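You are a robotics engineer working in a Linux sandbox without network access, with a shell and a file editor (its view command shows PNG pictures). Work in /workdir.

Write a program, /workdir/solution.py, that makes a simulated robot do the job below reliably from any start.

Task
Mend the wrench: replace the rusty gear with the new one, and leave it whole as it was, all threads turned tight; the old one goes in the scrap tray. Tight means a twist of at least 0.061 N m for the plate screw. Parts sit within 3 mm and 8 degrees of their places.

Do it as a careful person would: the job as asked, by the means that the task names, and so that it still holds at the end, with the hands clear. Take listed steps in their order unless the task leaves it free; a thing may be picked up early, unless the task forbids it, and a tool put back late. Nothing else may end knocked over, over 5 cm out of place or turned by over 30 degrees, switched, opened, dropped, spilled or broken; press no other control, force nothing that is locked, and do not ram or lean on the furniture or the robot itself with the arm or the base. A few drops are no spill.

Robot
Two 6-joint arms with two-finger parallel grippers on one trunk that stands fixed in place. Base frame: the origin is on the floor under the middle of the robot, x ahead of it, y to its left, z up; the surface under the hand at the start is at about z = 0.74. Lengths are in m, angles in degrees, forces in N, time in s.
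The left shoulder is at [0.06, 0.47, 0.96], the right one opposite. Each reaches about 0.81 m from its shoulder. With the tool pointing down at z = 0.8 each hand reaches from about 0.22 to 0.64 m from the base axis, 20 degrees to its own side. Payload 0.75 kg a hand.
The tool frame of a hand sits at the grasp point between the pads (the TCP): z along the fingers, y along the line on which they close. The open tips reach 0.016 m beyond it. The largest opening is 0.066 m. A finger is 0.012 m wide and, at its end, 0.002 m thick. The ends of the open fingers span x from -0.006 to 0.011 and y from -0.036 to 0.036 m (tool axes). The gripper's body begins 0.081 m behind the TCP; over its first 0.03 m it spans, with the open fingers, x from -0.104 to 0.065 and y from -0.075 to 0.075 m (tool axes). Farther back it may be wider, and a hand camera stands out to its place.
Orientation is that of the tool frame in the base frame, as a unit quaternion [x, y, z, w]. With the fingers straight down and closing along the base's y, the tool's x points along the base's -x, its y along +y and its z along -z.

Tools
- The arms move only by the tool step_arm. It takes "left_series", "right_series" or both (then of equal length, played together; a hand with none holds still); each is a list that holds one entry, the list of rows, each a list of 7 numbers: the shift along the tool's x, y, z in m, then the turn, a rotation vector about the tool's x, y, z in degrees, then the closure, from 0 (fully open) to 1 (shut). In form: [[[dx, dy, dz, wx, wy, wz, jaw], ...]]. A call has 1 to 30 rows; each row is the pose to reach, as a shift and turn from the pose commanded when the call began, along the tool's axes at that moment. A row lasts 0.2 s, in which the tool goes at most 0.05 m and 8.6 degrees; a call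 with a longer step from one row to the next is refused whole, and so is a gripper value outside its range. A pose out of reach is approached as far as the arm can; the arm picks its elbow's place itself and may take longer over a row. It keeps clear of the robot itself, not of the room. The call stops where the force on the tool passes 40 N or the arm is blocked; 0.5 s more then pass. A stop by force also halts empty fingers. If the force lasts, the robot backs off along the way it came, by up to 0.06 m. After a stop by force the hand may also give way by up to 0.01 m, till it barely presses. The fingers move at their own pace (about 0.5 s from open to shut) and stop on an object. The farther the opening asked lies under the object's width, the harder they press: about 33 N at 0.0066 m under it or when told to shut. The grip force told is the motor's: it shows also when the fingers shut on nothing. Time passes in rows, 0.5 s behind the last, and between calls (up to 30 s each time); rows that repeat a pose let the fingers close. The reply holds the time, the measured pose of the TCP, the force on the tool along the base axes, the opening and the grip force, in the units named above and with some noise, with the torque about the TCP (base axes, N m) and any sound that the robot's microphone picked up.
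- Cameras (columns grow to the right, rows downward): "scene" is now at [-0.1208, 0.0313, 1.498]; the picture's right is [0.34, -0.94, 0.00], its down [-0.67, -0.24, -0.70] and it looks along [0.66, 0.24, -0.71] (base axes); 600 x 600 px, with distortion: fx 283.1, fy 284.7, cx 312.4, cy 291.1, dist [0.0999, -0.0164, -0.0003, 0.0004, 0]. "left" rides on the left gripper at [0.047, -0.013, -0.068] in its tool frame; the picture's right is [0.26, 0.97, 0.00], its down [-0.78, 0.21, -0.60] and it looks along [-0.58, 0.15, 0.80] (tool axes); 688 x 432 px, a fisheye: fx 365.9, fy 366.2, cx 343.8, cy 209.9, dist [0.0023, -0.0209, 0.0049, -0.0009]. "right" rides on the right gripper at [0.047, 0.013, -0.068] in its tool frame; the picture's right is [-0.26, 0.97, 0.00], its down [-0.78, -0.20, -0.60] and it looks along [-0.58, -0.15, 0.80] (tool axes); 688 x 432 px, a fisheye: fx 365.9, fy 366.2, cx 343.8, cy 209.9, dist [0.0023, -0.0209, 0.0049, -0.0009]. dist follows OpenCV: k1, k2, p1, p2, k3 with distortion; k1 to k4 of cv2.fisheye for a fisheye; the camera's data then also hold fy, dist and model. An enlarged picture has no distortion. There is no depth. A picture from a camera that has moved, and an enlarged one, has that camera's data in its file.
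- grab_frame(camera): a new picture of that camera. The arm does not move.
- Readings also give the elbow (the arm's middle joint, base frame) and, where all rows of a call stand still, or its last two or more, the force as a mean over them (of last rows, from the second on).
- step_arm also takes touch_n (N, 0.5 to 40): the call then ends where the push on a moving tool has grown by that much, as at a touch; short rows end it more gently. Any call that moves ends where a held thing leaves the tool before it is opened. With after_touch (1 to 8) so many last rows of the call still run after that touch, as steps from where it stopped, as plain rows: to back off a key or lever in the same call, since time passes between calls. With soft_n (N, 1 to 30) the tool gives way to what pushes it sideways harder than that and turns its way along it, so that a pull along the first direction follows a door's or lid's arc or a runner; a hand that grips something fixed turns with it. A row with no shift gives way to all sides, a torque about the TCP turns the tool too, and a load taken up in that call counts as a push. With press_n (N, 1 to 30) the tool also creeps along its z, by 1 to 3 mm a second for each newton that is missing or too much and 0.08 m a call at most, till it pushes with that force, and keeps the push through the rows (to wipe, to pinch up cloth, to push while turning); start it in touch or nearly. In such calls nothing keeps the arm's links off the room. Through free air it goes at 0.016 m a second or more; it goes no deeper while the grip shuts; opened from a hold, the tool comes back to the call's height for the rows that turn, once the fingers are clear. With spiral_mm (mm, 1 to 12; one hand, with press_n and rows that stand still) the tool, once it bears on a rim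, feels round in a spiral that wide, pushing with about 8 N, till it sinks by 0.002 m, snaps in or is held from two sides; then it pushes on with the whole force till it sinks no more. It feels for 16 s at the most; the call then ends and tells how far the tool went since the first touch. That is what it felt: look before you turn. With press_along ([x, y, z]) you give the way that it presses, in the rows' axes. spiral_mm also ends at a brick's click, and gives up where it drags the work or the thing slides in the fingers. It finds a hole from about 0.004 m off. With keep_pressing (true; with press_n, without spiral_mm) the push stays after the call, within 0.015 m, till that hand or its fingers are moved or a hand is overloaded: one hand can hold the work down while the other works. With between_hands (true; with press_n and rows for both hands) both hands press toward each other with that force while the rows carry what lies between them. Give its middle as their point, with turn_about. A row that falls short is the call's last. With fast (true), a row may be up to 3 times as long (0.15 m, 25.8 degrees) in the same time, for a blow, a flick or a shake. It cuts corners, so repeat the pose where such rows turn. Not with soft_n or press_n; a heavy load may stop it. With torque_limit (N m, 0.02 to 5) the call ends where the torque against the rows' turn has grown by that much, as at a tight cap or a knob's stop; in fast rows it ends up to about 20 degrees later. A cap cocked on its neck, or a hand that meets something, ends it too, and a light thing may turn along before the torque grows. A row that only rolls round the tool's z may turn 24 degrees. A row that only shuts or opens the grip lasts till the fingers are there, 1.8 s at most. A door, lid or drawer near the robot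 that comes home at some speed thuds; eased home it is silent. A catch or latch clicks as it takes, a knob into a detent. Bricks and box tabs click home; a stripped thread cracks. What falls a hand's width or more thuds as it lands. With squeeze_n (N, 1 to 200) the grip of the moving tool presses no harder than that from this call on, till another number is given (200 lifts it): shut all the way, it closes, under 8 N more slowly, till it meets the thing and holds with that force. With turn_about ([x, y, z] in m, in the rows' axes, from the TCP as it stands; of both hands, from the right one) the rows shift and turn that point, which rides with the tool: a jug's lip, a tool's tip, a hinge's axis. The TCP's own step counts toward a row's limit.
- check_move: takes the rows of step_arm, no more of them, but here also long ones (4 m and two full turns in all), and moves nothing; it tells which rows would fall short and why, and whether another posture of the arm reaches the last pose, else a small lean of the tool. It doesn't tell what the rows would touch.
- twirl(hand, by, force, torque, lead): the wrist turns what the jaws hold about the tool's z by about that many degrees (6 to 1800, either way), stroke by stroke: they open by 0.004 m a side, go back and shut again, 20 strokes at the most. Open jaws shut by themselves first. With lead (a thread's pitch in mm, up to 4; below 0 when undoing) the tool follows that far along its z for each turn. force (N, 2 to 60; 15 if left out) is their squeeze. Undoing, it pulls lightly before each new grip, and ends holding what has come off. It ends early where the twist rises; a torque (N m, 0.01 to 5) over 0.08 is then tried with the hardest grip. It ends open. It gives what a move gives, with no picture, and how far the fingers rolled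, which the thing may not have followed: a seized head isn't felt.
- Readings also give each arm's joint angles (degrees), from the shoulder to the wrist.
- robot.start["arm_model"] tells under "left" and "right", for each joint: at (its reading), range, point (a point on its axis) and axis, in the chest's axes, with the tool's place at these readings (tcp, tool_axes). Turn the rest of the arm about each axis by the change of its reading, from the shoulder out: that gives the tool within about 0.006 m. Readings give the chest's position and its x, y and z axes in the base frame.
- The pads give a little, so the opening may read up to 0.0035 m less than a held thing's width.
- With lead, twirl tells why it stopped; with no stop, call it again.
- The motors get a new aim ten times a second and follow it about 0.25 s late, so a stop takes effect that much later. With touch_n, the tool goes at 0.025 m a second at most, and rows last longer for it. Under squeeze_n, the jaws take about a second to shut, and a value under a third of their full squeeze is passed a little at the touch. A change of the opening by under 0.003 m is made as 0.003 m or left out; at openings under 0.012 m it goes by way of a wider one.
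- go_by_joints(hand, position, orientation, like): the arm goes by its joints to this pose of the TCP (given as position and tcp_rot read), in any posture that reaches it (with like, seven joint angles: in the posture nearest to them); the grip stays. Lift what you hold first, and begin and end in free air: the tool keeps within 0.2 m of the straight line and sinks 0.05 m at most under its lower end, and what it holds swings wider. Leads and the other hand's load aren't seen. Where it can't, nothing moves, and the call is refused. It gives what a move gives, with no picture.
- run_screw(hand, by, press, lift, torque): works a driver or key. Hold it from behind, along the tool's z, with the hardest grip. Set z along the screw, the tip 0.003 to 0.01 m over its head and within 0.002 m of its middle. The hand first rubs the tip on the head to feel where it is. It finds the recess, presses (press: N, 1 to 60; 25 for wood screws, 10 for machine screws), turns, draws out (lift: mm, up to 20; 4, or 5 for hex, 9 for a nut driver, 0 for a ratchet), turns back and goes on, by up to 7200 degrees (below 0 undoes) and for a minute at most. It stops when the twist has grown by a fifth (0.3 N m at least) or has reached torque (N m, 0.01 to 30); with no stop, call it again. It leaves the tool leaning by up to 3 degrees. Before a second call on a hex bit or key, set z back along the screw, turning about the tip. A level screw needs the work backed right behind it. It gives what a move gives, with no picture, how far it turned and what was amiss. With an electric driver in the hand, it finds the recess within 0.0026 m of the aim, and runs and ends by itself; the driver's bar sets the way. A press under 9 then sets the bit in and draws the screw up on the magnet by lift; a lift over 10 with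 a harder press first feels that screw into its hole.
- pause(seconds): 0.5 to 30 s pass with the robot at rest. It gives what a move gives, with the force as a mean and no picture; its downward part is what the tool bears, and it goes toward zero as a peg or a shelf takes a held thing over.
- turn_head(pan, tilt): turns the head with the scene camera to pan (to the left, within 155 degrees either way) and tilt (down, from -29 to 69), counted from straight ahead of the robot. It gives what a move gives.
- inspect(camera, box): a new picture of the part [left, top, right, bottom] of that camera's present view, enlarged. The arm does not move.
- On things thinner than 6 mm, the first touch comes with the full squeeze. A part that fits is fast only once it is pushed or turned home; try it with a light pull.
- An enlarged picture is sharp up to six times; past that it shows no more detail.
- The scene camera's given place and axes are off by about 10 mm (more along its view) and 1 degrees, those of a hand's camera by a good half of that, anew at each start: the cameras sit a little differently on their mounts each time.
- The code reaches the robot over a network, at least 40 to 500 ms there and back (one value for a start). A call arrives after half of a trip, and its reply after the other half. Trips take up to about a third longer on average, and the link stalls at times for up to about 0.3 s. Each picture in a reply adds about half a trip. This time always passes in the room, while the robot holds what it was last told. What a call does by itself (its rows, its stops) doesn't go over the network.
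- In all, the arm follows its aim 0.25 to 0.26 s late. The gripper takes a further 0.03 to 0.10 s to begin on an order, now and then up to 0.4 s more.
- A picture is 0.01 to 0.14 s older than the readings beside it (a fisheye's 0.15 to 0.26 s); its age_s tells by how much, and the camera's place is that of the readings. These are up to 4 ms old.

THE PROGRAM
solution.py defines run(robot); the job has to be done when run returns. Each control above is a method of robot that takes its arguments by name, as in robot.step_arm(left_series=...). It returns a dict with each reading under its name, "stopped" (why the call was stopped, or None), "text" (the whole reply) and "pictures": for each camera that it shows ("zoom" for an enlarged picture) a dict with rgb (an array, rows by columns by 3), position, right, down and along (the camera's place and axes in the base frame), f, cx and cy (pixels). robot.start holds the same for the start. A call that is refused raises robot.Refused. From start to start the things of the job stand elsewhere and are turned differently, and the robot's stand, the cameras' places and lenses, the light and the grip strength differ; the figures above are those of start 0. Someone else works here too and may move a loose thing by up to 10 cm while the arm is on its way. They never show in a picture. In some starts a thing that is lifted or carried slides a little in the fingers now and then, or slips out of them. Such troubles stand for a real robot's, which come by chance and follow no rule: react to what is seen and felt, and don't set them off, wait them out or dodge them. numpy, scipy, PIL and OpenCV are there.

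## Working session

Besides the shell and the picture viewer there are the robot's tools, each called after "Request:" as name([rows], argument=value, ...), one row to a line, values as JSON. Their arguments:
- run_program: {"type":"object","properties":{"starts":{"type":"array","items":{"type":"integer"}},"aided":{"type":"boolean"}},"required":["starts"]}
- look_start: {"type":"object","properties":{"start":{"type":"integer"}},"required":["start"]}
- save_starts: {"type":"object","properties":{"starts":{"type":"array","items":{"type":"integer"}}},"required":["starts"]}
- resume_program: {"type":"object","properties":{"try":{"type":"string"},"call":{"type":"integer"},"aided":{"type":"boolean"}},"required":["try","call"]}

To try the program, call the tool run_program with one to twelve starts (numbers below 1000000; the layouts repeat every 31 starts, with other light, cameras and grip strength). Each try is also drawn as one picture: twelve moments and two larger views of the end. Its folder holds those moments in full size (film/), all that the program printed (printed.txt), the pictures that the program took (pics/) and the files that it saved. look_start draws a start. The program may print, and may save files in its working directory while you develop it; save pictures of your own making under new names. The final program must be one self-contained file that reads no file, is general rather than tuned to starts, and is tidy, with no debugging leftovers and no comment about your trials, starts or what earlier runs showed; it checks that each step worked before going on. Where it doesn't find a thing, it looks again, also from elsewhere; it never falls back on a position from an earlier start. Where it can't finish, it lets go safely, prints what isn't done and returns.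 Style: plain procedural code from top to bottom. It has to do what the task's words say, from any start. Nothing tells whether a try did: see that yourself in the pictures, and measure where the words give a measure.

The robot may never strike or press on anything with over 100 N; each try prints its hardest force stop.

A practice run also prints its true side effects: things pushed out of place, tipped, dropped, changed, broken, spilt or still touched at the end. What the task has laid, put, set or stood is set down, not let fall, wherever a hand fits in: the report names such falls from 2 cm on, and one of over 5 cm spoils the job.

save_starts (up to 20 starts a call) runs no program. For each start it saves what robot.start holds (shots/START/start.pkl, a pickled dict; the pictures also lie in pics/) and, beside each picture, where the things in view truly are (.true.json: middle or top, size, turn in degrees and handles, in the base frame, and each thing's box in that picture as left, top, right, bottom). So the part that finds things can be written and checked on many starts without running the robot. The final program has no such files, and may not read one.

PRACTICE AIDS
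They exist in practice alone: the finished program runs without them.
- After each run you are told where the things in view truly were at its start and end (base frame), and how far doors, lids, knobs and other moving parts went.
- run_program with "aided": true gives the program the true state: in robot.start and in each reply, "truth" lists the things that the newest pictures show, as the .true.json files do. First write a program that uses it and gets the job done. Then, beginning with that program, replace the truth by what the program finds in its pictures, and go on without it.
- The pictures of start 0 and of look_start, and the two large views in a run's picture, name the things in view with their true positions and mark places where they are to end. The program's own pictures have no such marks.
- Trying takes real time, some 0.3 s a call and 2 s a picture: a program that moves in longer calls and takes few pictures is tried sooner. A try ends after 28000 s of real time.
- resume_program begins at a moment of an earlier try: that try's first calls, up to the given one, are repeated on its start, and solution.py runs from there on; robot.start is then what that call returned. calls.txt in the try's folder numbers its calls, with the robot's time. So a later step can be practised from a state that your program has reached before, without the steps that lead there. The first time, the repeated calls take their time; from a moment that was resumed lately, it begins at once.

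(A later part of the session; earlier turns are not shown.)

```bash
cd /workdir; cut -c1-215 runs/021_start0/log.txt | grep -v "truth \(gear\|ratchet\|red\|rusty\|scrap\|wrench\|blue\|yellow\)" | sed 's/  */ /g'
```

```text
[5] fit 0.1s cam [-8.07 21.92 16.29 -1.08 0.34 -0.76] board 94%/389 plate 100%/54 lever 75%/19 rusty gear 65%/13 near screw 55%/15 far screw 35%/9
[6] glide miss [-0.5 0.2 -1.2] t 9.9 tool [ 0.47 89.68 161.2 0.44 -0.24 -90.2 ] lag [ 0.16 0.14 -0. 0.1 -0.45 -0.65] F [-8.2, 6.4, -1.0] T [-0.07, -0.03, 0.13] w 0.0501 0.1
[7] fit 0.1s cam [-2.5 -5.01 11.88 0.07 0.12 -0.12] finger -1 91%/93 finger 1 100%/94
[8] set_jaws t 11.4 tool [ 0.27 89.47 161.2 0.4 -0.21 -90.8 ] lag [ 0.14 0.14 -0.01 0.05 -0.45 -0.02] F [-6.77, 5.45, -0.34] T [-0.01, -0.11, 0.11] w 0.066 0.1
[9] fit 0.3s cam [ 20.29 14.95 -14.86 2.84 -1.15 -3.09] board 90%/261 body 97%/39 plate 80%/87 lever 85%/28 rusty gear 48%/27 near screw 65%/20 far screw 71%/21
[9] body on None [ 0.03 -0. 0. 0. 0. -0. ] sd [0.31 0.31 0. 0. 0. 0.21]
[10] glide miss [-0.9 2.6 -3.2] t 15.3 tool [ -19.2 87.6 143.19 -0.87 -0.54 -170. ] lag [ 0.34 -1.13 0.75 0.14 -0.22 -0.32] F [7.2, -6.6, -0.9] T [-0.09, 0.0, 0.16] w 0.066 0.2
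[12] fit 0.2s cam [-0.45 0.36 -0.76 0.04 0.16 -0.09] board 90%/408 body 94%/142 plate 94%/259 lever 87%/87 rusty gear 59%/74 near screw 58%/70 far screw 75%/77
[12] body on None [ 0.12 -0.1 0. 0. 0. -0.07] sd [0.1 0.13 0. 0. 0. 0.09]
[13] glide miss [-0.6 0.7 -1.1] t 19.5 tool [ 0.68 9.27 111.1 0.01 0.17 -89.8 ] lag [ 0.41 -0.01 0.25 0.17 -0.62 0.37] F [-8.0, 8.9, -1.0] T [-0.03, -0.11, -0.12] w 0.066 0.0
[15] fit 0.4s cam [-1.8 -0.33 -0.42 -0.03 -0.03 -0.02] board 95%/341 body 98%/167 plate 96%/294 lever 87%/109 rusty gear 69%/78 near screw 74%/82 far screw 75%/73
[15] body on None [-0. -0.09 0. 0. 0. 0.05] sd [0.09 0.09 0. 0. 0. 0.09]
[16] glide miss [-0.4 1.3 -1.2] t 24.0 tool [-19.72 -1.29 111.23 -0.2 -0.29 0.2 ] lag [ 0.31 -1.49 0.92 0.25 -0.68 0.14] F [4.8, -5.0, -3.0] T [-0.02, -0.1, -0.09] w 0.066 0.1
[18] fit 0.2s cam [-0.02 0.33 -0.35 -0.02 0.1 0.04] board 79%/311 body 94%/146 plate 84%/253 lever 85%/94 rusty gear 83%/79 near screw 75%/95 far screw 40%/8
[18] body on None [-0.05 -0.09 0. 0. 0. 0.11] sd [0.11 0.12 0. 0. 0. 0.11]
[19] glide miss [-1. 1.1 -0.8] t 28.4 tool [ 0.96 -31.05 95.78 -0.04 -0.02 90. ] lag [ 0.37 -0.04 0.26 0.29 -0.42 0.51] F [-9.2, 10.9, -0.4] T [-0.08, -0.13, -0.15] w 0.066 0.0
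[21] fit 0.2s cam [ 0.19 -0.24 0.37 -0.14 -0.01 0.03] board 78%/398 body 96%/161 plate 98%/271 lever 80%/130 rusty gear 86%/82 near screw 62%/86 far screw 77%/88
[21] body on None [-0.05 -0.08 0. 0. 0. 0.01] sd [0.11 0.15 0. 0. 0. 0.09]
[21] errors [ 0.23 0.7 -0.53 -3.2 0.73 -0.44 0. 0.45 -0.06 0.11 -0.02 0. ]
[22] gear [-82. 135.] tray [ 75. 215.]
[23] truth plate screw [0.403, 0.038, 0.78] -90.0 0 [0.772, 0.789]
[23] truth plate screw [0.427, 0.038, 0.78] -90.0 0 [0.772, 0.789]
[25] fit 0.2s cam [ 0.01 0.03 0.13 -0.04 -0.01 0.01] board 79%/286 body 94%/168 plate 98%/270 lever 81%/138 rusty gear 85%/84 near screw 60%/100 far screw 71%/97
[25] body on None [ 0. -0.07 0. 0. 0. -0.03] sd [0.1 0.13 0. 0. 0. 0.13]
[25] plate on body [-0.08 0.09 28. 0. 0. 0.07] sd [0.07 0.08 0. 0. 0. 0.13]
[25] lever on pawl [-0.09 0.12 32. 0. 0. -0.2 ] sd [0.08 0.12 0. 0. 0. 0.3 ]
[25] rusty gear on body [-0.04 -0.21 6. 0. 0. 0.28] sd [0.1 0.15 0. 0. 0. 0.68]
[26] glide miss [1.1 2.2 1.9] t 32.0 tool [ -1.16 -29.33 73.61 -0.14 0.04 89.5 ] lag [-0.21 -0.09 1.03 0.13 -0.66 -0.22] F [-0.2, -0.8, 3.0] T [0.08, 0.08, 0.06] w 0.0244 0.1
[27] steer miss [ 1.1 0.2 -11.7] t 33.4 tool [ -1.17 -27.49 62.17 0.35 0.08 89.4 ] lag [-0.25 0.11 0.65 0.07 -0.22 0.31] F [0.17, -0.58, 2.69] T [-0.03, 0.05, -0.07] w 0.0244 0.1
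[28] steer miss [ 0.9 0.5 -7. ] t 34.7 tool [ -0.93 -27.86 57.54 0.41 0.09 89.4 ] lag [-0.34 0.15 0.83 0.1 -0.76 0.4 ] F [-0.36, 0.0, 2.9] T [0.05, 0.12, -0.03] w 0.0244 0.1
[29] steer miss [ 1.3 -1. -1.1] t 36.0 tool [ -1.26 -26.37 51.55 0.77 0.39 89.7 ] lag [-0.33 -0.14 0.87 0.05 -0.79 0.27] F [-4.05, 4.01, 2.52] T [0.07, 0.07, -0.13] w 0.0244 0.0
[30] steer miss [-0.1 -0.4 -0.4] t 37.3 tool [ 0.08 -26.97 50.87 0.5 0.15 89.8 ] lag [-0.31 -0.17 1.01 0.15 -0.85 0.21] F [-2.93, 2.6, 2.56] T [-0.02, 0.04, -0.03] w 0.0244 0.0
[31] set_jaws t 38.4 tool [ 0.74 -27.59 50.66 0.31 -0.02 89.8 ] lag [-0.3 -0.19 1.01 0.16 -0.56 0.21] F [3.5, -4.1, 5.16] T [0.16, 0.13, -0.12] w 0.0127 33.2
[32] steer miss [ 0.9 -1. 19.1] t 39.7 tool [ -0.12 -26.67 51.53 0.47 0.13 89.8 ] lag [-0.3 -2.14 0.78 0.13 -0.08 0.19] F [5.73, -7.95, -8.15] T [-0.22, -0.31, -0.12] w 0.0127 33.5
[33] steer miss [ 1. -0.9 19. ] t 41.0 tool [ -0.21 -26.69 51.65 0.42 0.08 89.8 ] lag [-0.31 -2.86 0.56 0.12 0.12 0.19] F [13.29, -16.27, -13.18] T [0.01, -0.03, -0.12] w 0.0127 32.7
[34] steer miss [ 1. -0.9 18.9] t 42.4 tool [ -0.19 -26.68 51.74 0.4 0.1 89.9 ] lag [-0.3 -3.64 0.44 0.08 0.19 0.13] F [12.35, -14.86, -17.55] T [-0.26, -0.14, -0.09] w 0.0127 33.2
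[35] step_arm None ['heard: pop']
[35] steer miss [-3.1 2.7 -7.7] t 43.7 tool [ 3.37 -29.89 78.36 -1.03 -1.41 89.8 ] lag [-0.31 -1.68 0.47 0.29 -0.5 0.04] F [0.63, -0.99, -5.79] T [-0.12, -0.04, -0.08] w 0.0127 33.4
[37] fit 0.2s cam [-0.1 -0.09 0.08 -0.07 -0.02 -0.02] board 93%/165 body 95%/138 plate 98%/162 lever 70%/135 rusty gear 91%/49 near screw 57%/90 far screw 69%/103
[37] body on None [-0.64 0.55 0. 0. 0. 0.03] sd [0.12 0.15 0. 0. 0. 0.11]
[37] lever on hand [ -1.42 0.5 -19.51 0.48 0.01 -90.15] sd [0.35 0.13 0.32 0.37 1.16 0.43]
[38] glide miss [-1.4 1.5 -2.3] t 45.9 tool [ 4.65 -31.38 96.69 -1.21 -1.4 89.9 ] lag [-0.26 -1.88 0.48 0.16 -0.62 -0.01] F [0.6, -1.3, -4.8] T [-0.06, -0.11, -0.08] w 0.0127 33.2
[39] glide miss [-2.2 1.5 -5. ] t 49.6 tool [-76.42 -1.63 99.23 -1.02 -0.15 0.3 ] lag [ 0.51 -1.31 0.92 0.1 -0.66 -0.45] F [7.8, -9.4, -2.1] T [0.05, 0.15, 0.13] w 0.0127 33.1
[40] glide miss [ 0.5 -0.5 1.1] t 51.3 tool [-79.09 0.11 38.47 -0.48 -0.16 -0.3 ] lag [ 0.37 0.42 0.26 0.43 0. -0.28] F [1.1, -0.7, 3.1] T [0.03, 0.09, 0.06] w 0.0127 33.0
[42] fit 0.2s cam [ 0.21 0.14 0.07 -0.01 -0.04 -0.02] board 67%/203 body 97%/41 plate 72%/51 lever 74%/136
[42] body on None [-0.61 0.52 0. 0. 0. 0.03] sd [0.29 0.21 0. 0. 0. 0.25]
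[42] lever on hand [ -1.3 0.39 -19.59 0.75 -0.07 -90.48] sd [0.34 0.14 0.32 0.37 1.17 0.43]
[43] steer miss [ 0.5 -0.4 -10.8] t 53.5 tool [-79.18 0.19 28.44 -0.52 -0.01 0.3 ] lag [ 0.33 0.61 -0.03 0.26 0.12 0.15] F [1.52, -1.17, 2.71] T [0.06, 0.08, -0.09] w 0.0127 33.1
[44] steer miss [ 1.2 -1.4 -4.8] t 54.8 tool [-79.8 1.06 22.36 -0.25 0.21 0.4 ] lag [ 0.28 0.64 -0.23 0.31 -0.13 0.04] F [-1.46, 2.66, 2.66] T [0.04, 0.07, -0.07] w 0.0127 32.9
[45] steer miss [ 2. -2.2 -0.6] t 56.1 tool [-80.53 1.81 18.19 0.05 0.42 0.4 ] lag [ 0.2 0.56 -0.37 0.35 -0.51 0.01] F [-5.1, 7.33, 4.24] T [0.1, 0.05, 0.0] w 0.0127 32.8
[46] steer miss [ 0.7 -0.3 -0.5] t 57.4 tool [-79.27 0.02 18.13 -0.28 0.23 0.3 ] lag [ 0.16 0.58 -0.28 0.29 -0.55 0.16] F [-4.39, 6.0, 5.53] T [0.14, 0.07, 0.01] w 0.0127 33.4
[47] set_jaws t 58.5 tool [-78.38 -0.05 17.34 -0.35 0. 0.3 ] lag [ 0.18 0.5 -0.3 0.48 -0.25 0.07] F [-3.77, 5.44, 3.29] T [0.04, 0.11, -0.02] w 0.0298 0.0
[48] steer miss [-1.2 1.2 9. ] t 59.8 tool [-77.25 -1.11 28.39 -0.7 -0.38 0.2 ] lag [ 0.17 -1.14 -0.28 0.46 -0.12 0.05] F [1.58, -1.17, -4.75] T [-0.14, -0.04, -0.03] w 0.0298 0.0
[49] steer miss [-1. 0.9 -1.2] t 61.1 tool [-77.48 -0.83 38.5 -0.7 -0.45 0.3 ] lag [ 0.14 -1.22 -0.33 0.57 0.04 -0.11] F [1.3, -0.9, -4.94] T [-0.11, -0.02, -0.05] w 0.0298 0.2
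[50] glide miss [-0.5 1.8 -3.1] t 62.9 tool [-77.01 -2.54 94.12 -1.06 -0.49 0.4 ] lag [ 0.14 -1.41 -0.01 0.34 -0.18 -0.03] F [0.2, 0.4, -4.4] T [-0.02, -0.1, -0.01] w 0.0298 0.2
[51] glide miss [-2.9 -1.2 -0.1] t 64.2 tool [-77.23 1.15 90.1 0.15 -0.35 0. ] lag [ 0.48 0.14 0.53 0.52 -0.08 -0.11] F [-0.2, 1.0, 2.7] T [-0.02, 0.01, 0.08] w 0.0658 0.0
[53] fit 0.3s cam [-0.24 0.05 0.35 -0.03 0.02 0.01] board 78%/327 body 97%/96 pawl 89%/29 plate 86%/136 lever 81%/122 rusty gear 81%/33 near screw 86%/23 far screw 88%/27
[53] body on None [-0.53 0.43 0. 0. 0. 0.16] sd [0.13 0.15 0. 0. 0. 0.17]
[53] lever on None [-81.63 0.03 0. 0. 0. -89.59] sd [0.12 0.12 0. 0. 0. 0.33]
[54] glide miss [-0.7 3.1 -4.9] t 67.5 tool [-96.44 132.14 104.94 -0.93 -0.69 0.1 ] lag [-0.53 -0.76 0.78 0.26 -0.48 -0.49] F [5.2, -6.1, -2.1] T [0.12, 0.07, 0.09] w 0.0658 0.0
[56] fit 0.1s cam [-0.11 0.11 -0.32 0.04 -0.04 -0.02] board 90%/444 body 55%/12 plate 10%/9
[56] body on None [-0.5 0.47 0. 0. 0. 0.16] sd [0.44 0.67 0. 0. 0. 0.25]
[57] glide miss [-2.4 -0.1 -1.8] t 73.0 tool [ -70.04 146.72 101.83 -0.42 -0.39 -130.2 ] lag [-0.23 0.46 -0.32 -0.08 -0.17 0.05] F [-4.6, 2.6, 0.8] T [0.1, 0.07, 0.05] w 0.0658 0.0
[59] fit 0.1s cam [-0.28 0.2 0.39 -0.02 0.08 -0.03] board 77%/463 body 40%/10 plate 30%/10
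[59] body on None [-0.51 0.52 0. 0. 0. 0.16] sd [0.48 0.56 0. 0. 0. 0.25]
[61] glide miss [-0. 2.1 -0.2] t 81.8 tool [-79.37 118.21 100.2 -0.36 0.02 100. ] lag [ 0.3 0.4 -0.19 0.01 -0.16 0.57] F [-4.3, 3.9, 2.2] T [0.05, -0.01, -0.15] w 0.0658 0.1
[63] fit 0.1s cam [-0.07 0.19 0.18 0.02 0.07 0.05] board 81%/388
[64] glide miss [1.2 1.6 1.6] t 86.5 tool [ 73.86 213.42 128.38 -0.23 0.17 0.1 ] lag [-0.48 0.31 -0.54 -0.3 0.11 -0.55] F [-9.3, 2.3, 0.1] T [-0.03, -0.08, 0.12] w 0.0658 0.1
[66] fit 0.1s cam [ 0.24 0.54 0.41 0.13 -0.08 0. ] board 80%/86
[67] truth plate screw [0.403, 0.039, 0.78] -90.0 0 [0.772, 0.789]
[67] truth plate screw [0.427, 0.039, 0.78] -90.0 0 [0.772, 0.789]
[67] CHECKPOINT lever
[68] glide miss [-1.1 0. -0.1] t 91.3 tool [ 1.01 -50.16 88.13 0.58 -0.32 -90.2 ] lag [ 0.22 -0.11 0.29 0.33 -0.75 -0.62] F [-9.3, 11.6, -0.1] T [-0.06, -0.08, 0.1] w 0.0658 0.0
[70] fit 0.2s cam [ 0.06 0.01 0.12 -0.01 0.08 0.08] board 99%/154 body 97%/82 pawl 29%/121 plate 100%/162 rusty gear 26%/30 near screw 82%/109 far screw 74%/116
[70] body on None [-0.54 0.51 0. 0. 0. 0.16] sd [0.23 0.3 0. 0. 0. 0.11]
[70] near screw on plate [-12.04 -50.24 3.77 0. 0. 0. ] sd [0.07 0.17 0.46 0. 0. 0. ]
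[70] far screw on plate [ 12.02 -50.16 4.2 0. 0. 0. ] sd [0.11 0.15 0.42 0. 0. 0. ]
[71] glide miss [1.8 2.6 2.2] t 95.8 tool [ -1.79 -52.5 85.77 -0.39 -0.03 0. ] lag [-0.34 -1.47 0.52 0.24 -0.13 0.24] F [10.1, -13.3, -2.2] T [0.06, 0.04, -0.13] w 0.0658 0.1
[73] fit 0.1s cam [ 0.03 0.2 -0.37 0.05 -0.01 -0.03] board 94%/133 body 91%/111 pawl 61%/131 plate 98%/216 rusty gear 79%/29 near screw 54%/115 far screw 58%/115
[73] body on None [-0.6 0.64 0. 0. 0. 0.16] sd [0.12 0.16 0. 0. 0. 0.11]
[73] near screw on plate [-11.87 -50.12 3.43 0. 0. 0. ] sd [0.15 0.1 0.46 0. 0. 0. ]
[73] far screw on plate [ 12.15 -50.14 4.16 0. 0. 0. ] sd [0.18 0.08 0.36 0. 0. 0. ]
[74] glide miss [-1.9 1.8 -3.3] t 97.9 tool [ 0.06 -54.08 94.31 -0.52 -0.16 0. ] lag [-0.32 -1.88 0.85 0.26 -0.82 0.26] F [-1.6, 0.6, -4.2] T [-0.07, -0.06, -0.05] w 0.0658 0.0
[75] glide miss [-1.2 1.8 -2.8] t 101.5 tool [ 1.08 -51.69 90.81 -0.33 -0.43 90.2 ] lag [-0.4 -1.53 1.13 0.33 -0.74 0.13] F [5.1, -6.4, -2.3] T [-0.05, -0.01, -0.11] w 0.0658 0.0
[77] fit 0.3s cam [ 0.22 0.1 -0.07 -0.02 -0.01 0.02] board 76%/265 body 96%/165 pawl 38%/116 plate 84%/223 rusty gear 86%/38 near screw 62%/116 far screw 61%/111
[77] body on None [-0.56 0.58 0. 0. 0. 0.1 ] sd [0.09 0.13 0. 0. 0. 0.1 ]
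[77] near screw on plate [-12.11 -50.1 3.95 0. 0. 0. ] sd [0.11 0.16 0.39 0. 0. 0. ]
[77] far screw on plate [ 12.14 -49.99 3.43 0. 0. 0. ] sd [0.07 0.17 0.43 0. 0. 0. ]
[78] glide miss [-4.2 3.3 0. ] t 104.2 tool [ 15.22 -51.03 71.98 -0.69 -0.55 110.4 ] lag [-0.28 -0.34 0.69 0.35 -0.47 0.21] F [-0.2, -0.7, 1.7] T [0.13, 0.01, -0.15] w 0.0163 0.1
[79] steer miss [ 0.1 -0.8 -12.5] t 105.5 tool [ 11.28 -47.2 62.19 0.49 0.82 110.3 ] lag [-0.2 -0.17 0.79 0.26 -0.62 -0.03] F [-5.07, 4.58, 1.89] T [-0.02, -0.09, 0.06] w 0.0163 0.1
[80] steer miss [-1.2 0.5 -9.6] t 106.8 tool [ 12.49 -48.42 59.27 0.18 0.56 110.3 ] lag [-0.12 0.03 1.05 0.29 -0.57 -0.09] F [0.97, -1.5, 3.06] T [0.11, 0.02, 0.08] w 0.0163 0.0
[81] steer miss [ 1.3 -2.6 -2.5] t 108.2 tool [ 10.23 -45.56 52.19 0.98 1.26 110.3 ] lag [-0.03 -0.19 1.02 0.29 -0.95 -0.16] F [-5.19, 6.05, 1.94] T [-0.03, 0.03, 0.06] w 0.0163 0.1
[82] steer miss [ 0.2 -0.2 -0.4] t 109.5 tool [ 11.18 -47.74 50.05 0.29 0.84 110.4 ] lag [ 0.02 -0.1 0.9 0.18 -0.58 -0.25] F [1.36, -2.06, 2.28] T [0.12, 0.06, 0.07] w 0.0163 0.1
[83] roll t 113.4 tool [ 11.09 -46.44 48.08 0.66 1.05 150.9 ] lag [ 0.07 -0.37 1.05 0.26 -0.86 -0.62] F [-10.0, 10.5, 2.6] T [-0.12, -0.04, 0.11] w 0.0163 0.3
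[84] steer miss [-0.8 -1.7 1.6] t 114.7 tool [ 11.41 -46.93 48.06 0.27 0.82 150.6 ] lag [ 0.21 -1.52 0.76 0.38 -0.44 -0.63] F [8.31, -8.79, -2.3] T [-0.03, -0.13, 0.09] w 0.0163 0.1
[85] steer miss [-0.4 -1.7 1.2] t 116.1 tool [ 10.96 -46.94 48.46 0.35 0.91 150.2 ] lag [ 0.32 -1.76 0.98 0.42 -1. -0.38] F [3.31, -3.01, -3.71] T [0.13, 0.02, 0.08] w 0.0163 0.0
[86] steer miss [-0.8 -0.7 0.9] t 117.4 tool [ 11.34 -47.88 48.81 0. 0.71 150.2 ] lag [ 0.43 -1.82 0.93 0.33 -0.59 -0.34] F [3.9, -3.9, -3.61] T [-0.07, -0.11, 0.06] w 0.0163 0.0
[87] steer miss [0.6 0.8 1. ] t 118.7 tool [ 9.94 -49.37 48.74 -0.02 0.65 150. ] lag [ 0.33 -2. 1.07 0.34 -0.68 -0.33] F [6.76, -6.73, -3.92] T [0.0, -0.09, -0.01] w 0.0163 0.1
[88] set_jaws t 119.9 tool [ 10.36 -48.57 48.77 0.18 0.57 150. ] lag [ 0.35 -2. 1.08 0.53 -0.79 -0.35] F [8.38, -8.47, -1.56] T [-0.02, 0.08, 0.06] w 0.0072 32.0
[88] UNDO LIMIT 0.03
[89] roll t 121.8 tool [ 10.03 -49.71 49.05 -0.13 0.52 -170.5 ] lag [ 0.31 -1.9 0.93 0.36 -0.47 0.17] F [6.2, -6.7, 0.3] T [-0.08, -0.09, -0.11] w 0.0072 33.3
[90] truth plate screw [0.403, 0.038, 0.78] -90.0 0 [0.772, 0.789]
[90] truth plate screw [0.427, 0.038, 0.781] -51.0 0 [0.772, 0.789]
[91] roll t 123.8 tool [ 10.2 -50.51 50.31 -0.38 0.32 150.9 ] lag [ 0.27 -1.69 0.78 0.35 -0.2 -0.55] F [12.1, -11.8, -3.6] T [0.08, 0.07, 0.12] w 0.0163 0.0
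[92] steer miss [-0.4 0.6 -0.4] t 125.1 tool [ 10.82 -49.1 50.09 -0.08 0.12 150.2 ] lag [ 0.3 -1.66 0.68 0.25 -0.23 -0.35] F [8.64, -9.11, -3.12] T [0.08, 0.06, 0.11] w 0.0163 0.0
[93] roll t 129.2 tool [ 11.25 -48.43 51.02 0.07 -0.02 109.5 ] lag [ 0.31 -1.54 0.64 0.46 -0.33 0.26] F [2.0, -1.0, 0.3] T [-0.09, -0.18, -0.15] w 0.0062 32.9
[94] truth plate screw [0.403, 0.038, 0.78] -90.0 0 [0.772, 0.789]
[94] truth plate screw [0.427, 0.038, 0.781] -99.0 0 [0.773, 0.79]
[95] roll t 131.0 tool [ 11.26 -48.94 51.29 -0.1 -0.02 110. ] lag [ 0.31 -1.52 0.64 0.35 -0.23 0.39] F [12.2, -12.6, -3.2] T [0.11, 0.04, -0.15] w 0.0163 0.0
[96] steer miss [ 0.1 1.5 -1.5] t 132.3 tool [ 11.07 -49.28 51.17 -0.2 0.09 110. ] lag [ 0.31 -0.15 0.73 0.07 -0.38 0.04] F [1.04, -0.77, 1.36] T [0.11, 0.01, -0.09] w 0.0163 0.0
[97] steer miss [ 0.7 0.9 -1. ] t 133.6 tool [ 10.52 -48.78 50.71 -0.02 0.2 110. ] lag [ 0.28 -0.07 0.78 0.04 -0.48 0.05] F [-3.71, 4.91, 2.19] T [-0.06, 0.05, -0.05] w 0.0163 0.2
[98] steer miss [ 0.7 0.9 -0.7] t 134.9 tool [ 10.52 -48.79 50.39 -0.01 0.21 110. ] lag [ 0.26 -0.04 0.86 -0.06 -0.51 0.11] F [-1.64, 2.31, 2.48] T [0.04, 0.08, -0.1] w 0.0163 0.0
[99] steer miss [ 0.8 0.8 -0.3] t 136.2 tool [ 10.36 -48.63 49.97 -0.01 0.2 110. ] lag [ 0.24 -0.04 0.76 -0.14 -0.32 0.15] F [2.77, -1.87, 2.35] T [0.04, 0.09, -0.03] w 0.0163 0.0
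< truncated lines 115-124 >
...] T [0.06, -0.07, -0.11] w 0.0163 0.1
[108] set_jaws t 154.4 tool [ 11.85 -47.77 53.33 0.35 -0.48 110.1 ] lag [-0.4 -1.59 0.92 0.23 -0.87 0.15] F [4.74, -5.66, -3.03] T [-0.12, -0.06, -0.08] w 0.0 23.8
[108] LIMIT .04
[109] roll t 160.7 tool [ 14.37 -47.64 53.01 -0.1 -0.91 150.9 ] lag [-0.2 -1.45 0.58 0.27 -0.04 -0.47] F [10.3, -12.9, -3.2] T [0.12, 0.06, 0.1] w 0.0 23.5
[110] truth plate screw [0.403, 0.038, 0.78] -90.0 0 [0.772, 0.789]
[110] truth plate screw [0.427, 0.039, 0.781] -48.0 0 [0.772, 0.789]
[111] roll t 165.3 tool [ 14.23 -47.55 54.59 -0.08 -0.7 109.3 ] lag [-0.16 -1.43 0.84 0.11 -0.48 0.33] F [4.4, -3.9, -2.9] T [-0.06, -0.13, -0.1] w 0.016 0.1
[112] steer miss [-1.3 0.1 -1.5] t 166.7 tool [ 12.4 -47.94 51.21 -0.27 -0.22 110.1 ] lag [-0.11 0.04 0.57 0.24 -0.19 0.25] F [0.8, -0.79, 2.29] T [-0.05, -0.03, -0.12] w 0.016 0.0
[113] steer miss [-0.6 -1. 1.4] t 168.0 tool [ 11.74 -46.93 48.32 0.03 0.03 110.2 ] lag [-0.06 -0.08 0.54 0.3 -0.43 0.12] F [-3.75, 4.65, 2.24] T [0.02, 0.08, -0.12] w 0.016 0.0
[114] steer miss [ 0.2 -1.4 1. ] t 169.3 tool [ 10.96 -46.51 48.71 0.17 0.25 110.3 ] lag [-0.03 -1.6 0.54 0.29 -0.71 -0.03] F [-1.19, 1.39, -3.13] T [-0.03, -0.09, -0.13] w 0.016 0.1
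[115] steer miss [-0.3 -0.3 1.2] t 170.6 tool [ 11.49 -47.58 48.51 -0.09 0.07 110.3 ] lag [-0.01 -1.73 0.55 0.28 -0.45 -0.09] F [5.41, -6.86, -3.54] T [0.13, 0.02, -0.03] w 0.016 0.1
[116] set_jaws t 171.7 tool [ 11.12 -47.8 48.5 -0.12 0.12 110.3 ] lag [-0.03 -1.72 0.53 0.22 -0.45 -0.1 ] F [5.65, -6.96, -1.19] T [-0.02, 0.1, 0.01] w 0.0068 33.2
[116] LIMIT .04
[117] step_arm STOP stopped in row 5 (left hand): the torque grew by the amount asked; the commanded pose is now the measured one []
[117] roll t 173.7 tool [ 13.41 -47.14 48.83 -0.19 -0.31 51. ] lag [ 0.01 0.03 -0.06 -0.02 0.06 0.06] F [-5.2, 6.6, -0.7] T [-0.12, -0.18, -0.18] w 0.0068 32.8
[118] truth plate screw [0.403, 0.038, 0.78] -90.0 0 [0.772, 0.789]
[118] truth plate screw [0.427, 0.039, 0.78] -94.0 0 [0.772, 0.789]
[119] roll t 175.9 tool [ 13.86 -47.53 48.64 -0.25 -0.4 110.3 ] lag [ 0.01 -0.04 0.04 0.01 0.14 0.07] F [1.5, -1.2, -0.9] T [-0.09, 0.0, -0.12] w 0.0157 0.1
[120] steer miss [-1. 1.5 -4.8] t 177.2 tool [ 12.18 -49.14 54.51 -0.84 0. 110.7 ] lag [ 0.09 -0.99 -0.01 -0.11 -0.19 -0.4 ] F [6.15, -6.75, -3.73] T [0.14, 0.02, 0.01] w 0.0157 0.0
[121] steer miss [-0.6 1. -5.2] t 178.5 tool [ 11.8 -48.72 54.9 -0.68 0.11 110.6 ] lag [ 0.15 0.25 0.05 -0.14 -0.45 -0.45] F [-6.09, 6.77, 0.17] T [-0.07, -0.01, 0.14] w 0.0157 0.0
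[122] steer miss [-1.8 2.3 -5.2] t 179.8 tool [ 12.9 -49.9 54.89 -1.01 -0.17 110.6 ] lag [ 0.22 0.75 0.09 -0.24 -0.02 -0.54] F [-1.03, 1.79, 2.72] T [0.04, 0.14, 0.13] w 0.0157 0.0
[123] steer miss [-1. 0.2 1.7] t 181.2 tool [ 12.17 -48. 47.97 -0.31 0.08 110.5 ] lag [ 0.27 0.58 0.08 -0.02 0.14 -0.72] F [-3.41, 4.21, 2.32] T [-0.08, 0.06, 0.05] w 0.0157 0.2
[124] set_jaws t 182.3 tool [ 11.77 -48.23 47.96 -0.32 0.11 110.5 ] lag [ 0.23 0.59 0.06 -0.04 0.13 -0.68] F [-0.22, 1.36, 3.52] T [0.08, 0.05, 0.13] w 0.0068 32.3
[124] LIMIT 0.06
[125] roll t 185.8 tool [ 12.56 -49.13 47.85 -0.59 0.11 -9.3 ] lag [ 0.3 0.45 0.3 -0.24 0.23 -0.81] F [-1.9, 0.7, 3.4] T [-0.09, -0.07, 0.21] w 0.0068 32.5
[126] truth plate screw [0.403, 0.039, 0.78] -90.0 0 [0.772, 0.789]
[126] truth plate screw [0.427, 0.039, 0.78] -98.0 0 [0.772, 0.789]
[127] roll t 188.6 tool [ 15.05 -45.39 47.88 -0.08 0.07 110. ] lag [ 0.61 0.44 0.34 0.15 -0.15 -0.11] F [3.9, -2.8, 4.9] T [0.04, 0.02, -0.14] w 0.0165 2.4
[128] steer miss [ 2.2 3.9 -4.3] t 189.9 tool [ 9.05 -51.57 53.96 -0.9 0.27 109.6 ] lag [ 0.17 -0.96 0.12 0.03 0.09 -0.2 ] F [11.03, -11.32, -3.58] T [0.04, 0.09, -0.1] w 0.0157 0.1
[129] steer miss [-0.1 1.9 -3.3] t 191.2 tool [ 11.13 -49.67 53.01 -0.44 -0.32 109.9 ] lag [ 0.15 0.15 -0.01 -0.25 0.15 0.01] F [5.13, -5.3, 0.34] T [0.0, 0.07, -0.09] w 0.0157 0.1
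[130] steer miss [ 0.2 1.5 -1. ] t 192.5 tool [ 10.83 -49.21 50.7 -0.5 -0.39 109.9 ] lag [ 0.11 0.53 -0.55 -0.28 0.69 0.07] F [4.78, -5.12, 0.46] T [0.03, 0.08, -0.07] w 0.0157 0.2
[131] steer miss [ 0.6 0.9 -0.9] t 193.8 tool [ 10.42 -48.66 50.59 -0.36 -0.3 109.9 ] lag [ 0.07 0.7 -0.72 -0.31 0.26 0.12] F [-4.2, 4.79, 1.17] T [-0.05, 0.03, -0.09] w 0.0157 0.0
[132] set_jaws t 194.9 tool [ 11.31 -48.4 50.53 -0.35 -0.4 110.1 ] lag [ 0.12 0.65 -0.64 -0.22 0.29 -0.04] F [-3.93, 4.39, 0.95] T [-0.07, -0.05, -0.08] w 0.0062 32.5
[132] LIMIT 0.08
[133] step_arm STOP stopped in row 4 (left hand): the torque grew by the amount asked; the commanded pose is now the measured one []
[133] roll t 196.3 tool [ 11.32 -47.25 50.71 -0.11 -0.27 98.9 ] lag [ 0.01 0.03 -0.06 -0.02 0.06 -0. ] F [-3.3, 2.8, -0.8] T [-0.07, -0.05, -0.07] w 0.0062 32.8
[134] truth plate screw [0.403, 0.038, 0.78] -90.0 0 [0.772, 0.789]
[134] truth plate screw [0.427, 0.039, 0.78] -105.0 0 [0.772, 0.789]
[135] roll t 198.1 tool [ 11.27 -47.61 50.78 -0.21 -0.23 109.6 ] lag [ 0.01 0.02 -0.03 -0.11 0.09 0.52] F [0.1, -0.2, 0.6] T [-0.05, -0.04, -0.1] w 0.0163 0.1
[136] steer miss [-0.1 -0.3 -1.1] t 199.4 tool [ 11.21 -47.52 50.77 -0.18 -0.24 109.8 ] lag [ 0.01 0.19 -0.14 -0.04 0.09 0.36] F [-4.92, 5.7, 0.15] T [-0.05, -0.09, -0.11] w 0.0163 0.1
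[137] steer miss [-0.1 -0.3 -1. ] t 200.7 tool [ 11.21 -47.52 50.68 -0.18 -0.24 109.8 ] lag [ 0.01 0.33 -0.23 -0.02 0.07 0.44] F [-4.22, 5.42, 0.9] T [0.02, 0.05, -0.12] w 0.0163 0.0
[138] steer miss [-0.2 -0.4 -1. ] t 202.0 tool [ 11.24 -47.46 50.71 -0.16 -0.25 110. ] lag [ 0.01 0.47 -0.31 0.02 0.04 0.25] F [-6.86, 7.97, 1.11] T [-0.11, -0.02, -0.06] w 0.0163 0.1
[139] steer miss [-0.6 -0.1 -0.4] t 203.3 tool [ 11.71 -47.75 50.12 -0.18 -0.27 110. ] lag [ 0.03 0.47 -0.21 0.06 0.03 0.25] F [-9.71, 11.69, 1.62] T [-0.1, -0.04, -0.09] w 0.0163 0.2
[140] set_jaws t 204.4 tool [ 11.54 -48.04 50.02 -0.09 -0.16 110.3 ] lag [ 0.01 0.3 0.1 0.03 -0.25 0.01] F [-10.42, 12.27, 2.29] T [-0.05, -0.03, -0.17] w 0.0062 32.9
[140] LIMIT 0.1
[141] step_arm STOP stopped in row 7 (left hand): the held thing left the tool; the commanded pose is now the measured one []
[141] roll t 207.6 tool [ 6.52 -53.15 49.63 -0.72 0.21 -5.6 ] lag [ 0.01 0.09 -0.17 -0.04 0.16 0.04] F [0.7, -1.8, 0.3] T [0.13, 0.04, -0.15] w 0.0 24.3
[142] truth plate screw [0.403, 0.038, 0.78] -90.0 0 [0.772, 0.789]
[142] truth plate screw [0.427, 0.038, 0.78] -108.0 0 [0.772, 0.789]
[143] roll t 210.2 tool [ 6.57 -57.38 49.52 -1.55 -0.26 109.4 ] lag [-0.2 0.07 -0.17 -0.22 1.11 0.33] F [3.9, -4.7, -3.1] T [0.06, 0.01, -0.19] w 0.0164 1.0
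[144] steer miss [ 3.4 9.1 -0.8] t 211.5 tool [ 7.39 -56.76 50.45 -0.66 -1.15 109.5 ] lag [-0.8 0.02 0.07 -0.8 1.06 0.51] F [-2.51, -0.59, -3.81] T [-0.36, -0.16, -0.11] w 0.016 0.4
[145] steer miss [-3.7 -4.3 -1.8] t 212.8 tool [ 14.54 -43.93 51.44 1.41 -1.19 110.8 ] lag [-0.28 0.12 0.21 -0.16 -0.39 0.12] F [-2.04, -0.77, -1.09] T [0.06, 0.06, -0.18] w 0.0163 0.1
[146] steer miss [-1.1 -1.3 -1.7] t 214.2 tool [ 12.11 -46.74 51.42 0.48 -0.33 110.9 ] lag [-0.25 0.26 0.26 0.12 -0.31 -0.64] F [-2.15, 2.3, 1.22] T [0.06, -0.06, 0.05] w 0.016 0.0
[147] steer miss [-1.7 -0.5 -1.8] t 215.5 tool [ 12.68 -47.46 51.5 0.29 -0.53 110.9 ] lag [-0.28 0.43 0.29 0.38 -0.11 -1. ] F [0.01, -0.71, 2.01] T [0.13, 0.05, 0.11] w 0.016 0.1
[148] set_jaws t 216.6 tool [ 11.97 -47.89 51.27 0.16 -0.34 110.1 ] lag [-0.29 0.42 0.26 0.14 -0.1 -0.2 ] F [1.57, -2.38, 2.39] T [0.03, 0.0, -0.06] w 0.0062 33.2
[148] LIMIT 0.13
[149] roll t 219.7 tool [ 15.75 -49.48 51.34 -0.71 -0.84 -9.2 ] lag [-0.03 0.37 0.36 -0.05 0.84 -0.59] F [2.1, -2.5, 0.6] T [-0.02, 0.04, 0.04] w 0.0062 32.7
[150] truth plate screw [0.403, 0.039, 0.78] -90.0 0 [0.772, 0.789]
[150] truth plate screw [0.427, 0.039, 0.78] -107.0 0 [0.772, 0.789]
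[151] roll t 222.3 tool [ 13.46 -46.22 49.77 0.22 -0.28 109.4 ] lag [-0.06 0.3 0.19 0.13 0.01 0.17] F [4.2, -4.6, 1.5] T [0.08, 0.08, -0.14] w 0.0163 0.1
[152] steer miss [-1.8 -1.7 -0.1] t 223.6 tool [ 12.96 -46.21 49.75 0.19 -0.1 110.2 ] lag [ 0.02 0.29 0.2 0.42 -0.12 -0.18] F [-2.56, 3.26, 0.92] T [-0.06, -0.1, -0.13] w 0.0163 0.0
[153] steer miss [-0.6 -0.4 0.6] t 224.9 tool [ 11.81 -47.44 49.05 -0.22 0.19 110.4 ] lag [ 0.09 0.29 0.07 0.08 0.12 -0.27] F [2.69, -3.13, 1.14] T [0.13, 0.03, 0.05] w 0.0163 0.0
[154] set_jaws t 226.0 tool [ 11.97 -47.52 49.06 -0.24 0.17 110.4 ] lag [ 0.1 0.27 0.1 0.08 0.14 -0.27] F [5.08, -5.2, 2.3] T [0.05, 0.1, -0.04] w 0.0068 33.3
[154] LIMIT 0.17
[155] roll t 229.1 tool [ 15.36 -49.37 49.16 -1.1 -0.45 -8.8 ] lag [ 0.27 0.29 0.07 -0.01 1.2 -0.85] F [-4.4, 4.5, -0.3] T [-0.38, -0.24, 0.15] w 0.0068 33.2
[156] truth plate screw [0.403, 0.039, 0.78] -90.0 0 [0.772, 0.789]
[156] truth plate screw [0.427, 0.039, 0.78] -107.0 0 [0.772, 0.789]
[157] roll t 231.7 tool [ 11.88 -47.81 47.77 -0.35 0.1 109.3 ] lag [ 0.08 0.24 -0.1 0.07 0.5 0.31] F [7.5, -8.0, 1.4] T [0.11, -0.04, -0.17] w 0.0165 0.1
[158] steer miss [-0.8 -0.6 -1.3] t 233.1 tool [ 12.01 -47.3 51.01 -0. 0.14 110.2 ] lag [ 0.12 -1.6 0.35 0.26 -0.45 -0.12] F [0.93, -0.57, -4.78] T [-0.07, -0.03, -0.07] w 0.0165 0.1
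[159] steer miss [-0.5 -0.1 0.1] t 234.4 tool [ 11.68 -47.7 49.56 -0.23 0.14 110.3 ] lag [ 0.17 -0.13 0.08 0.11 0.27 -0.16] F [5.99, -6.27, -0.22] T [0.11, 0.02, -0.04] w 0.0165 0.1
[160] set_jaws t 235.5 tool [ 11.7 -47.62 49.67 -0.19 0.11 110.3 ] lag [ 0.16 -0.11 0.07 0.15 0.26 -0.17] F [1.28, -1.27, 0.39] T [-0.18, -0.11, -0.13] w 0.0065 32.7
[160] row 2 steps farther than a row can; nothing moved
[161] truth plate screw [0.403, 0.039, 0.78] -90.0 0 [0.772, 0.789]
[161] truth plate screw [0.427, 0.039, 0.78] -106.0 0 [0.772, 0.789]
[162] roll t 238.7 tool [ 10.36 -46. 49.24 0.16 0.43 -49.2 ] lag [ 0.17 -0.04 -0.16 0.14 -0.06 -0.63] F [-0.9, 1.0, 0.4] T [0.1, 0.01, 0.08] w 0.0165 0.1
[163] steer miss [-0.5 -0.4 0.1] t 240.0 tool [ 13.02 -49.76 49.58 -0.88 -0.34 -49.3 ] lag [ 0.23 0.09 -0.37 0.14 0.12 -0.73] F [1.28, -1.44, -0.28] T [0.15, 0.02, 0.09] w 0.0165 0.0
[164] twirl STOP the grip shut on nothing ['fingers rolled: 28.0', 'strokes: 1', 'stopped: the grip shut on nothing']
[164] twirl t 275.0 tool [ 7.95 -41.82 49.48 0.61 1.61 -139.5 ] lag [ 0. 0.03 -0.06 -0.01 0.05 0. ] F [3.36, -3.53, 5.05] T [0.19, 0.13, 0.18] w 0.0295 32.4
[165] truth plate screw [0.404, 0.037, 0.78] -84.0 0 [0.772, 0.789]
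[165] truth plate screw [0.428, 0.037, 0.78] -107.0 0 [0.772, 0.789]
[166] twirl STOP the jaws are shut, and hold nothing ['fingers rolled: 0.0', 'strokes: 0', 'stopped: the jaws are shut, and hold nothing']
[166] twirl t 277.5 tool [ 7.97 -41.84 49.55 0.59 1.59 -139.5 ] lag [ 0. 0.05 -0.1 -0.01 0.1 0. ] F [3.23, -3.31, 4.94] T [0.24, 0.12, 0.12] w 0.0295 32.6
[167] truth plate screw [0.404, 0.036, 0.78] -84.0 0 [0.772, 0.789]
[167] truth plate screw [0.428, 0.037, 0.78] -107.0 0 [0.772, 0.789]
[168] twirl STOP the jaws are shut, and hold nothing ['fingers rolled: 0.0', 'strokes: 0', 'stopped: the jaws are shut, and hold nothing']
[168] twirl t 280.0 tool [ 8.11 -41.89 49.57 0.58 1.54 -139.5 ] lag [ 0.01 -0.06 0.11 -0.04 -0.11 0.02] F [3.21, -3.31, 5.0] T [0.16, 0.1, 0.18] w 0.0295 32.7
[169] truth plate screw [0.404, 0.036, 0.78] -84.0 0 [0.772, 0.789]
[169] truth plate screw [0.428, 0.036, 0.78] -107.0 0 [0.772, 0.789]
[170] set_jaws t 286.0 tool [ 8.07 -41.96 49.56 0.55 1.58 -139.5 ] lag [ 0.02 -0.07 0.13 -0.09 -0.12 0.03] F [3.06, -2.89, 4.67] T [0.12, 0.13, 0.15] w 0.0295 32.9
[171] steer miss [ 0.2 -0.1 29.7] t 287.3 tool [ 7.85 -41.79 49.86 0.33 1.38 -139.5 ] lag [ 0.01 -1.94 -0.55 0.07 1.19 -0.1 ] F [11.08, -12.65, -9.82] T [0.01, 0.0, 0.29] w 0.0294 32.5
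[172] steer miss [ 0.3 -0.2 29.6] t 288.7 tool [ 7.71 -41.74 49.96 0.29 1.34 -139.5 ] lag [ 0. -2.6 -0.85 0.06 0.98 -0.08] F [13.94, -15.62, -13.27] T [0.04, 0.06, 0.26] w 0.0294 33.2
[173] steer miss [ 0.4 -0.1 29.3] t 290.0 tool [ 7.57 -41.73 50.25 0.11 1.2 -139.5 ] lag [-0.01 -3.08 -1.45 0.04 1.27 -0.06] F [21.03, -23.8, -14.42] T [0.27, 0.23, 0.29] w 0.0293 33.0
[174] steer miss [ 0.4 -0.1 29.3] t 291.3 tool [ 7.56 -41.73 50.24 0.08 1.24 -139.4 ] lag [ 0. -3.78 -1.7 -0.05 0.92 -0.07] F [12.85, -14.64, -18.03] T [-0.04, 0.01, 0.11] w 0.0293 33.3
[175] steer miss [ 0.5 -0.1 29.2] t 292.6 tool [ 7.48 -41.74 50.33 0.08 1.25 -139.4 ] lag [-0.01 -4.47 -1.95 -0.04 0.91 -0.09] F [11.26, -13.14, -22.99] T [-0.22, -0.15, 0.33] w 0.0293 33.2
[176] step_arm STOP stopped in row 2 (left hand): the force on the tool passed its limit at 40 N (the readings are from after the stop); the commanded pose is now the measured one []
[176] steer miss [-0. 0.4 22.7] t 293.7 tool [ 7.93 -42.15 56.82 -0.09 1.03 -139.4 ] lag [ 0.01 -0.06 0.11 -0.01 -0.1 0.05] F [-3.2, 5.7, 4.9] T [0.02, 0.03, 0.0] w 0.03 2.1
[177] steer miss [ 1.5 -1.1 20.4] t 295.0 tool [ 6.52 -40.76 59.13 0.3 1.4 -139.6 ] lag [-0.01 -1.97 -0.11 -0.06 0.24 0.05] F [2.77, -3.07, -3.6] T [0.06, -0.04, -0.01] w 0.0199 0.0
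[178] steer miss [-0.6 1.7 10.9] t 296.3 tool [ 8.45 -43.33 68.68 -0.6 0.78 -139.5 ] lag [-0. -1.76 -0.23 -0.23 0.56 0.07] F [5.86, -7.21, -3.53] T [0.1, -0.01, 0.04] w 0.0199 0.0
[179] steer miss [0.1 0.5 3. ] t 297.6 tool [ 7.76 -42.18 76.52 -0.51 0.79 -139.5 ] lag [-0. -1.56 -0.63 -0.2 0.63 0.09] F [2.92, -3.65, -4.29] T [-0.07, -0.1, 0.0] w 0.0199 0.0
[180] steer miss [-1.2 1.4 -1.8] t 298.9 tool [ 8.89 -43.01 81.34 -0.73 0.34 -139.6 ] lag [-0.04 -1.47 -0.85 -0.03 0.83 0.11] F [3.74, -3.57, -3.83] T [0.06, 0.13, -0.04] w 0.0199 0.1
[181] glide miss [ 1.2 -1.4 -0.2] t 300.2 tool [ 7.71 -41.67 91.23 -0.57 0.5 -139.6 ] lag [-0.04 -1.32 -1.33 -0.04 0.81 0.11] F [1.0, -0.3, -5.1] T [-0.12, -0.04, -0.06] w 0.0199 0.0
[183] glide miss [0.7 0.5 2.6] t 305.9 tool [ -0.64 -50.42 85.43 -0.23 0.09 -0.1 ] lag [ 0.37 0.08 -0.76 -0.1 0.44 0.63] F [-9.34, 12.07, 0.16] T [-0.03, -0.1, -0.13] w 0.066 0.0
[185] fit 0.4s cam [-0.59 0.66 0.21 -0.1 0.03 0.03] board 88%/142 body 92%/113 pawl 64%/129 plate 96%/224 rusty gear 47%/40 near screw 66%/109 far screw 58%/114
[185] body on None [ 0.74 -0.94 0. 0. 0. 0.14] sd [0.12 0.16 0. 0. 0. 0.11]
[185] near screw on plate [-11.95 -49.97 3.62 0. 0. 0. ] sd [0.15 0.09 0.47 0. 0. 0. ]
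[185] far screw on plate [ 12.25 -49.96 3.85 0. 0. 0. ] sd [0.18 0.08 0.36 0. 0. 0. ]
[186] steer miss [-1.5 1.1 -8.7] t 308.3 tool [ 1.34 -51.09 78.75 -0.22 -0.44 -0.1 ] lag [ 0.34 0.03 -0.49 0.06 0.26 0.22] F [-7.06, 9.33, 1.13] T [-0.02, 0.12, -0.09] w 0.066 0.1
[187] steer miss [-1. 1.2 -4.3] t 309.6 tool [ 0.92 -51.12 74.32 -0.15 -0.17 -0.1 ] lag [ 0.36 -0.01 -0.43 -0.09 0.45 0.29] F [-5.75, 8.23, 1.17] T [0.02, -0.06, -0.07] w 0.066 0.1
[188] steer miss [-1.3 1.6 -2.9] t 310.9 tool [ 1.24 -51.56 72.93 -0.22 -0.23 -0.1 ] lag [ 0.35 0.1 -0.32 -0.06 0.42 0.29] F [-4.22, 5.69, 1.91] T [0.07, 0.02, -0.07] w 0.066 0.0
[189] steer miss [0. 0.5 1.6] t 312.2 tool [ 0.02 -50.6 68.42 0.18 0.14 -0.1 ] lag [ 0.32 -0.08 -0.28 -0.08 0.29 0.31] F [-4.85, 6.15, 1.97] T [-0.12, -0.04, -0.05] w 0.066 0.2
[190] truth plate screw [0.405, 0.036, 0.78] -84.0 0 [0.772, 0.789]
[190] truth plate screw [0.429, 0.036, 0.78] -107.0 0 [0.772, 0.789]
```

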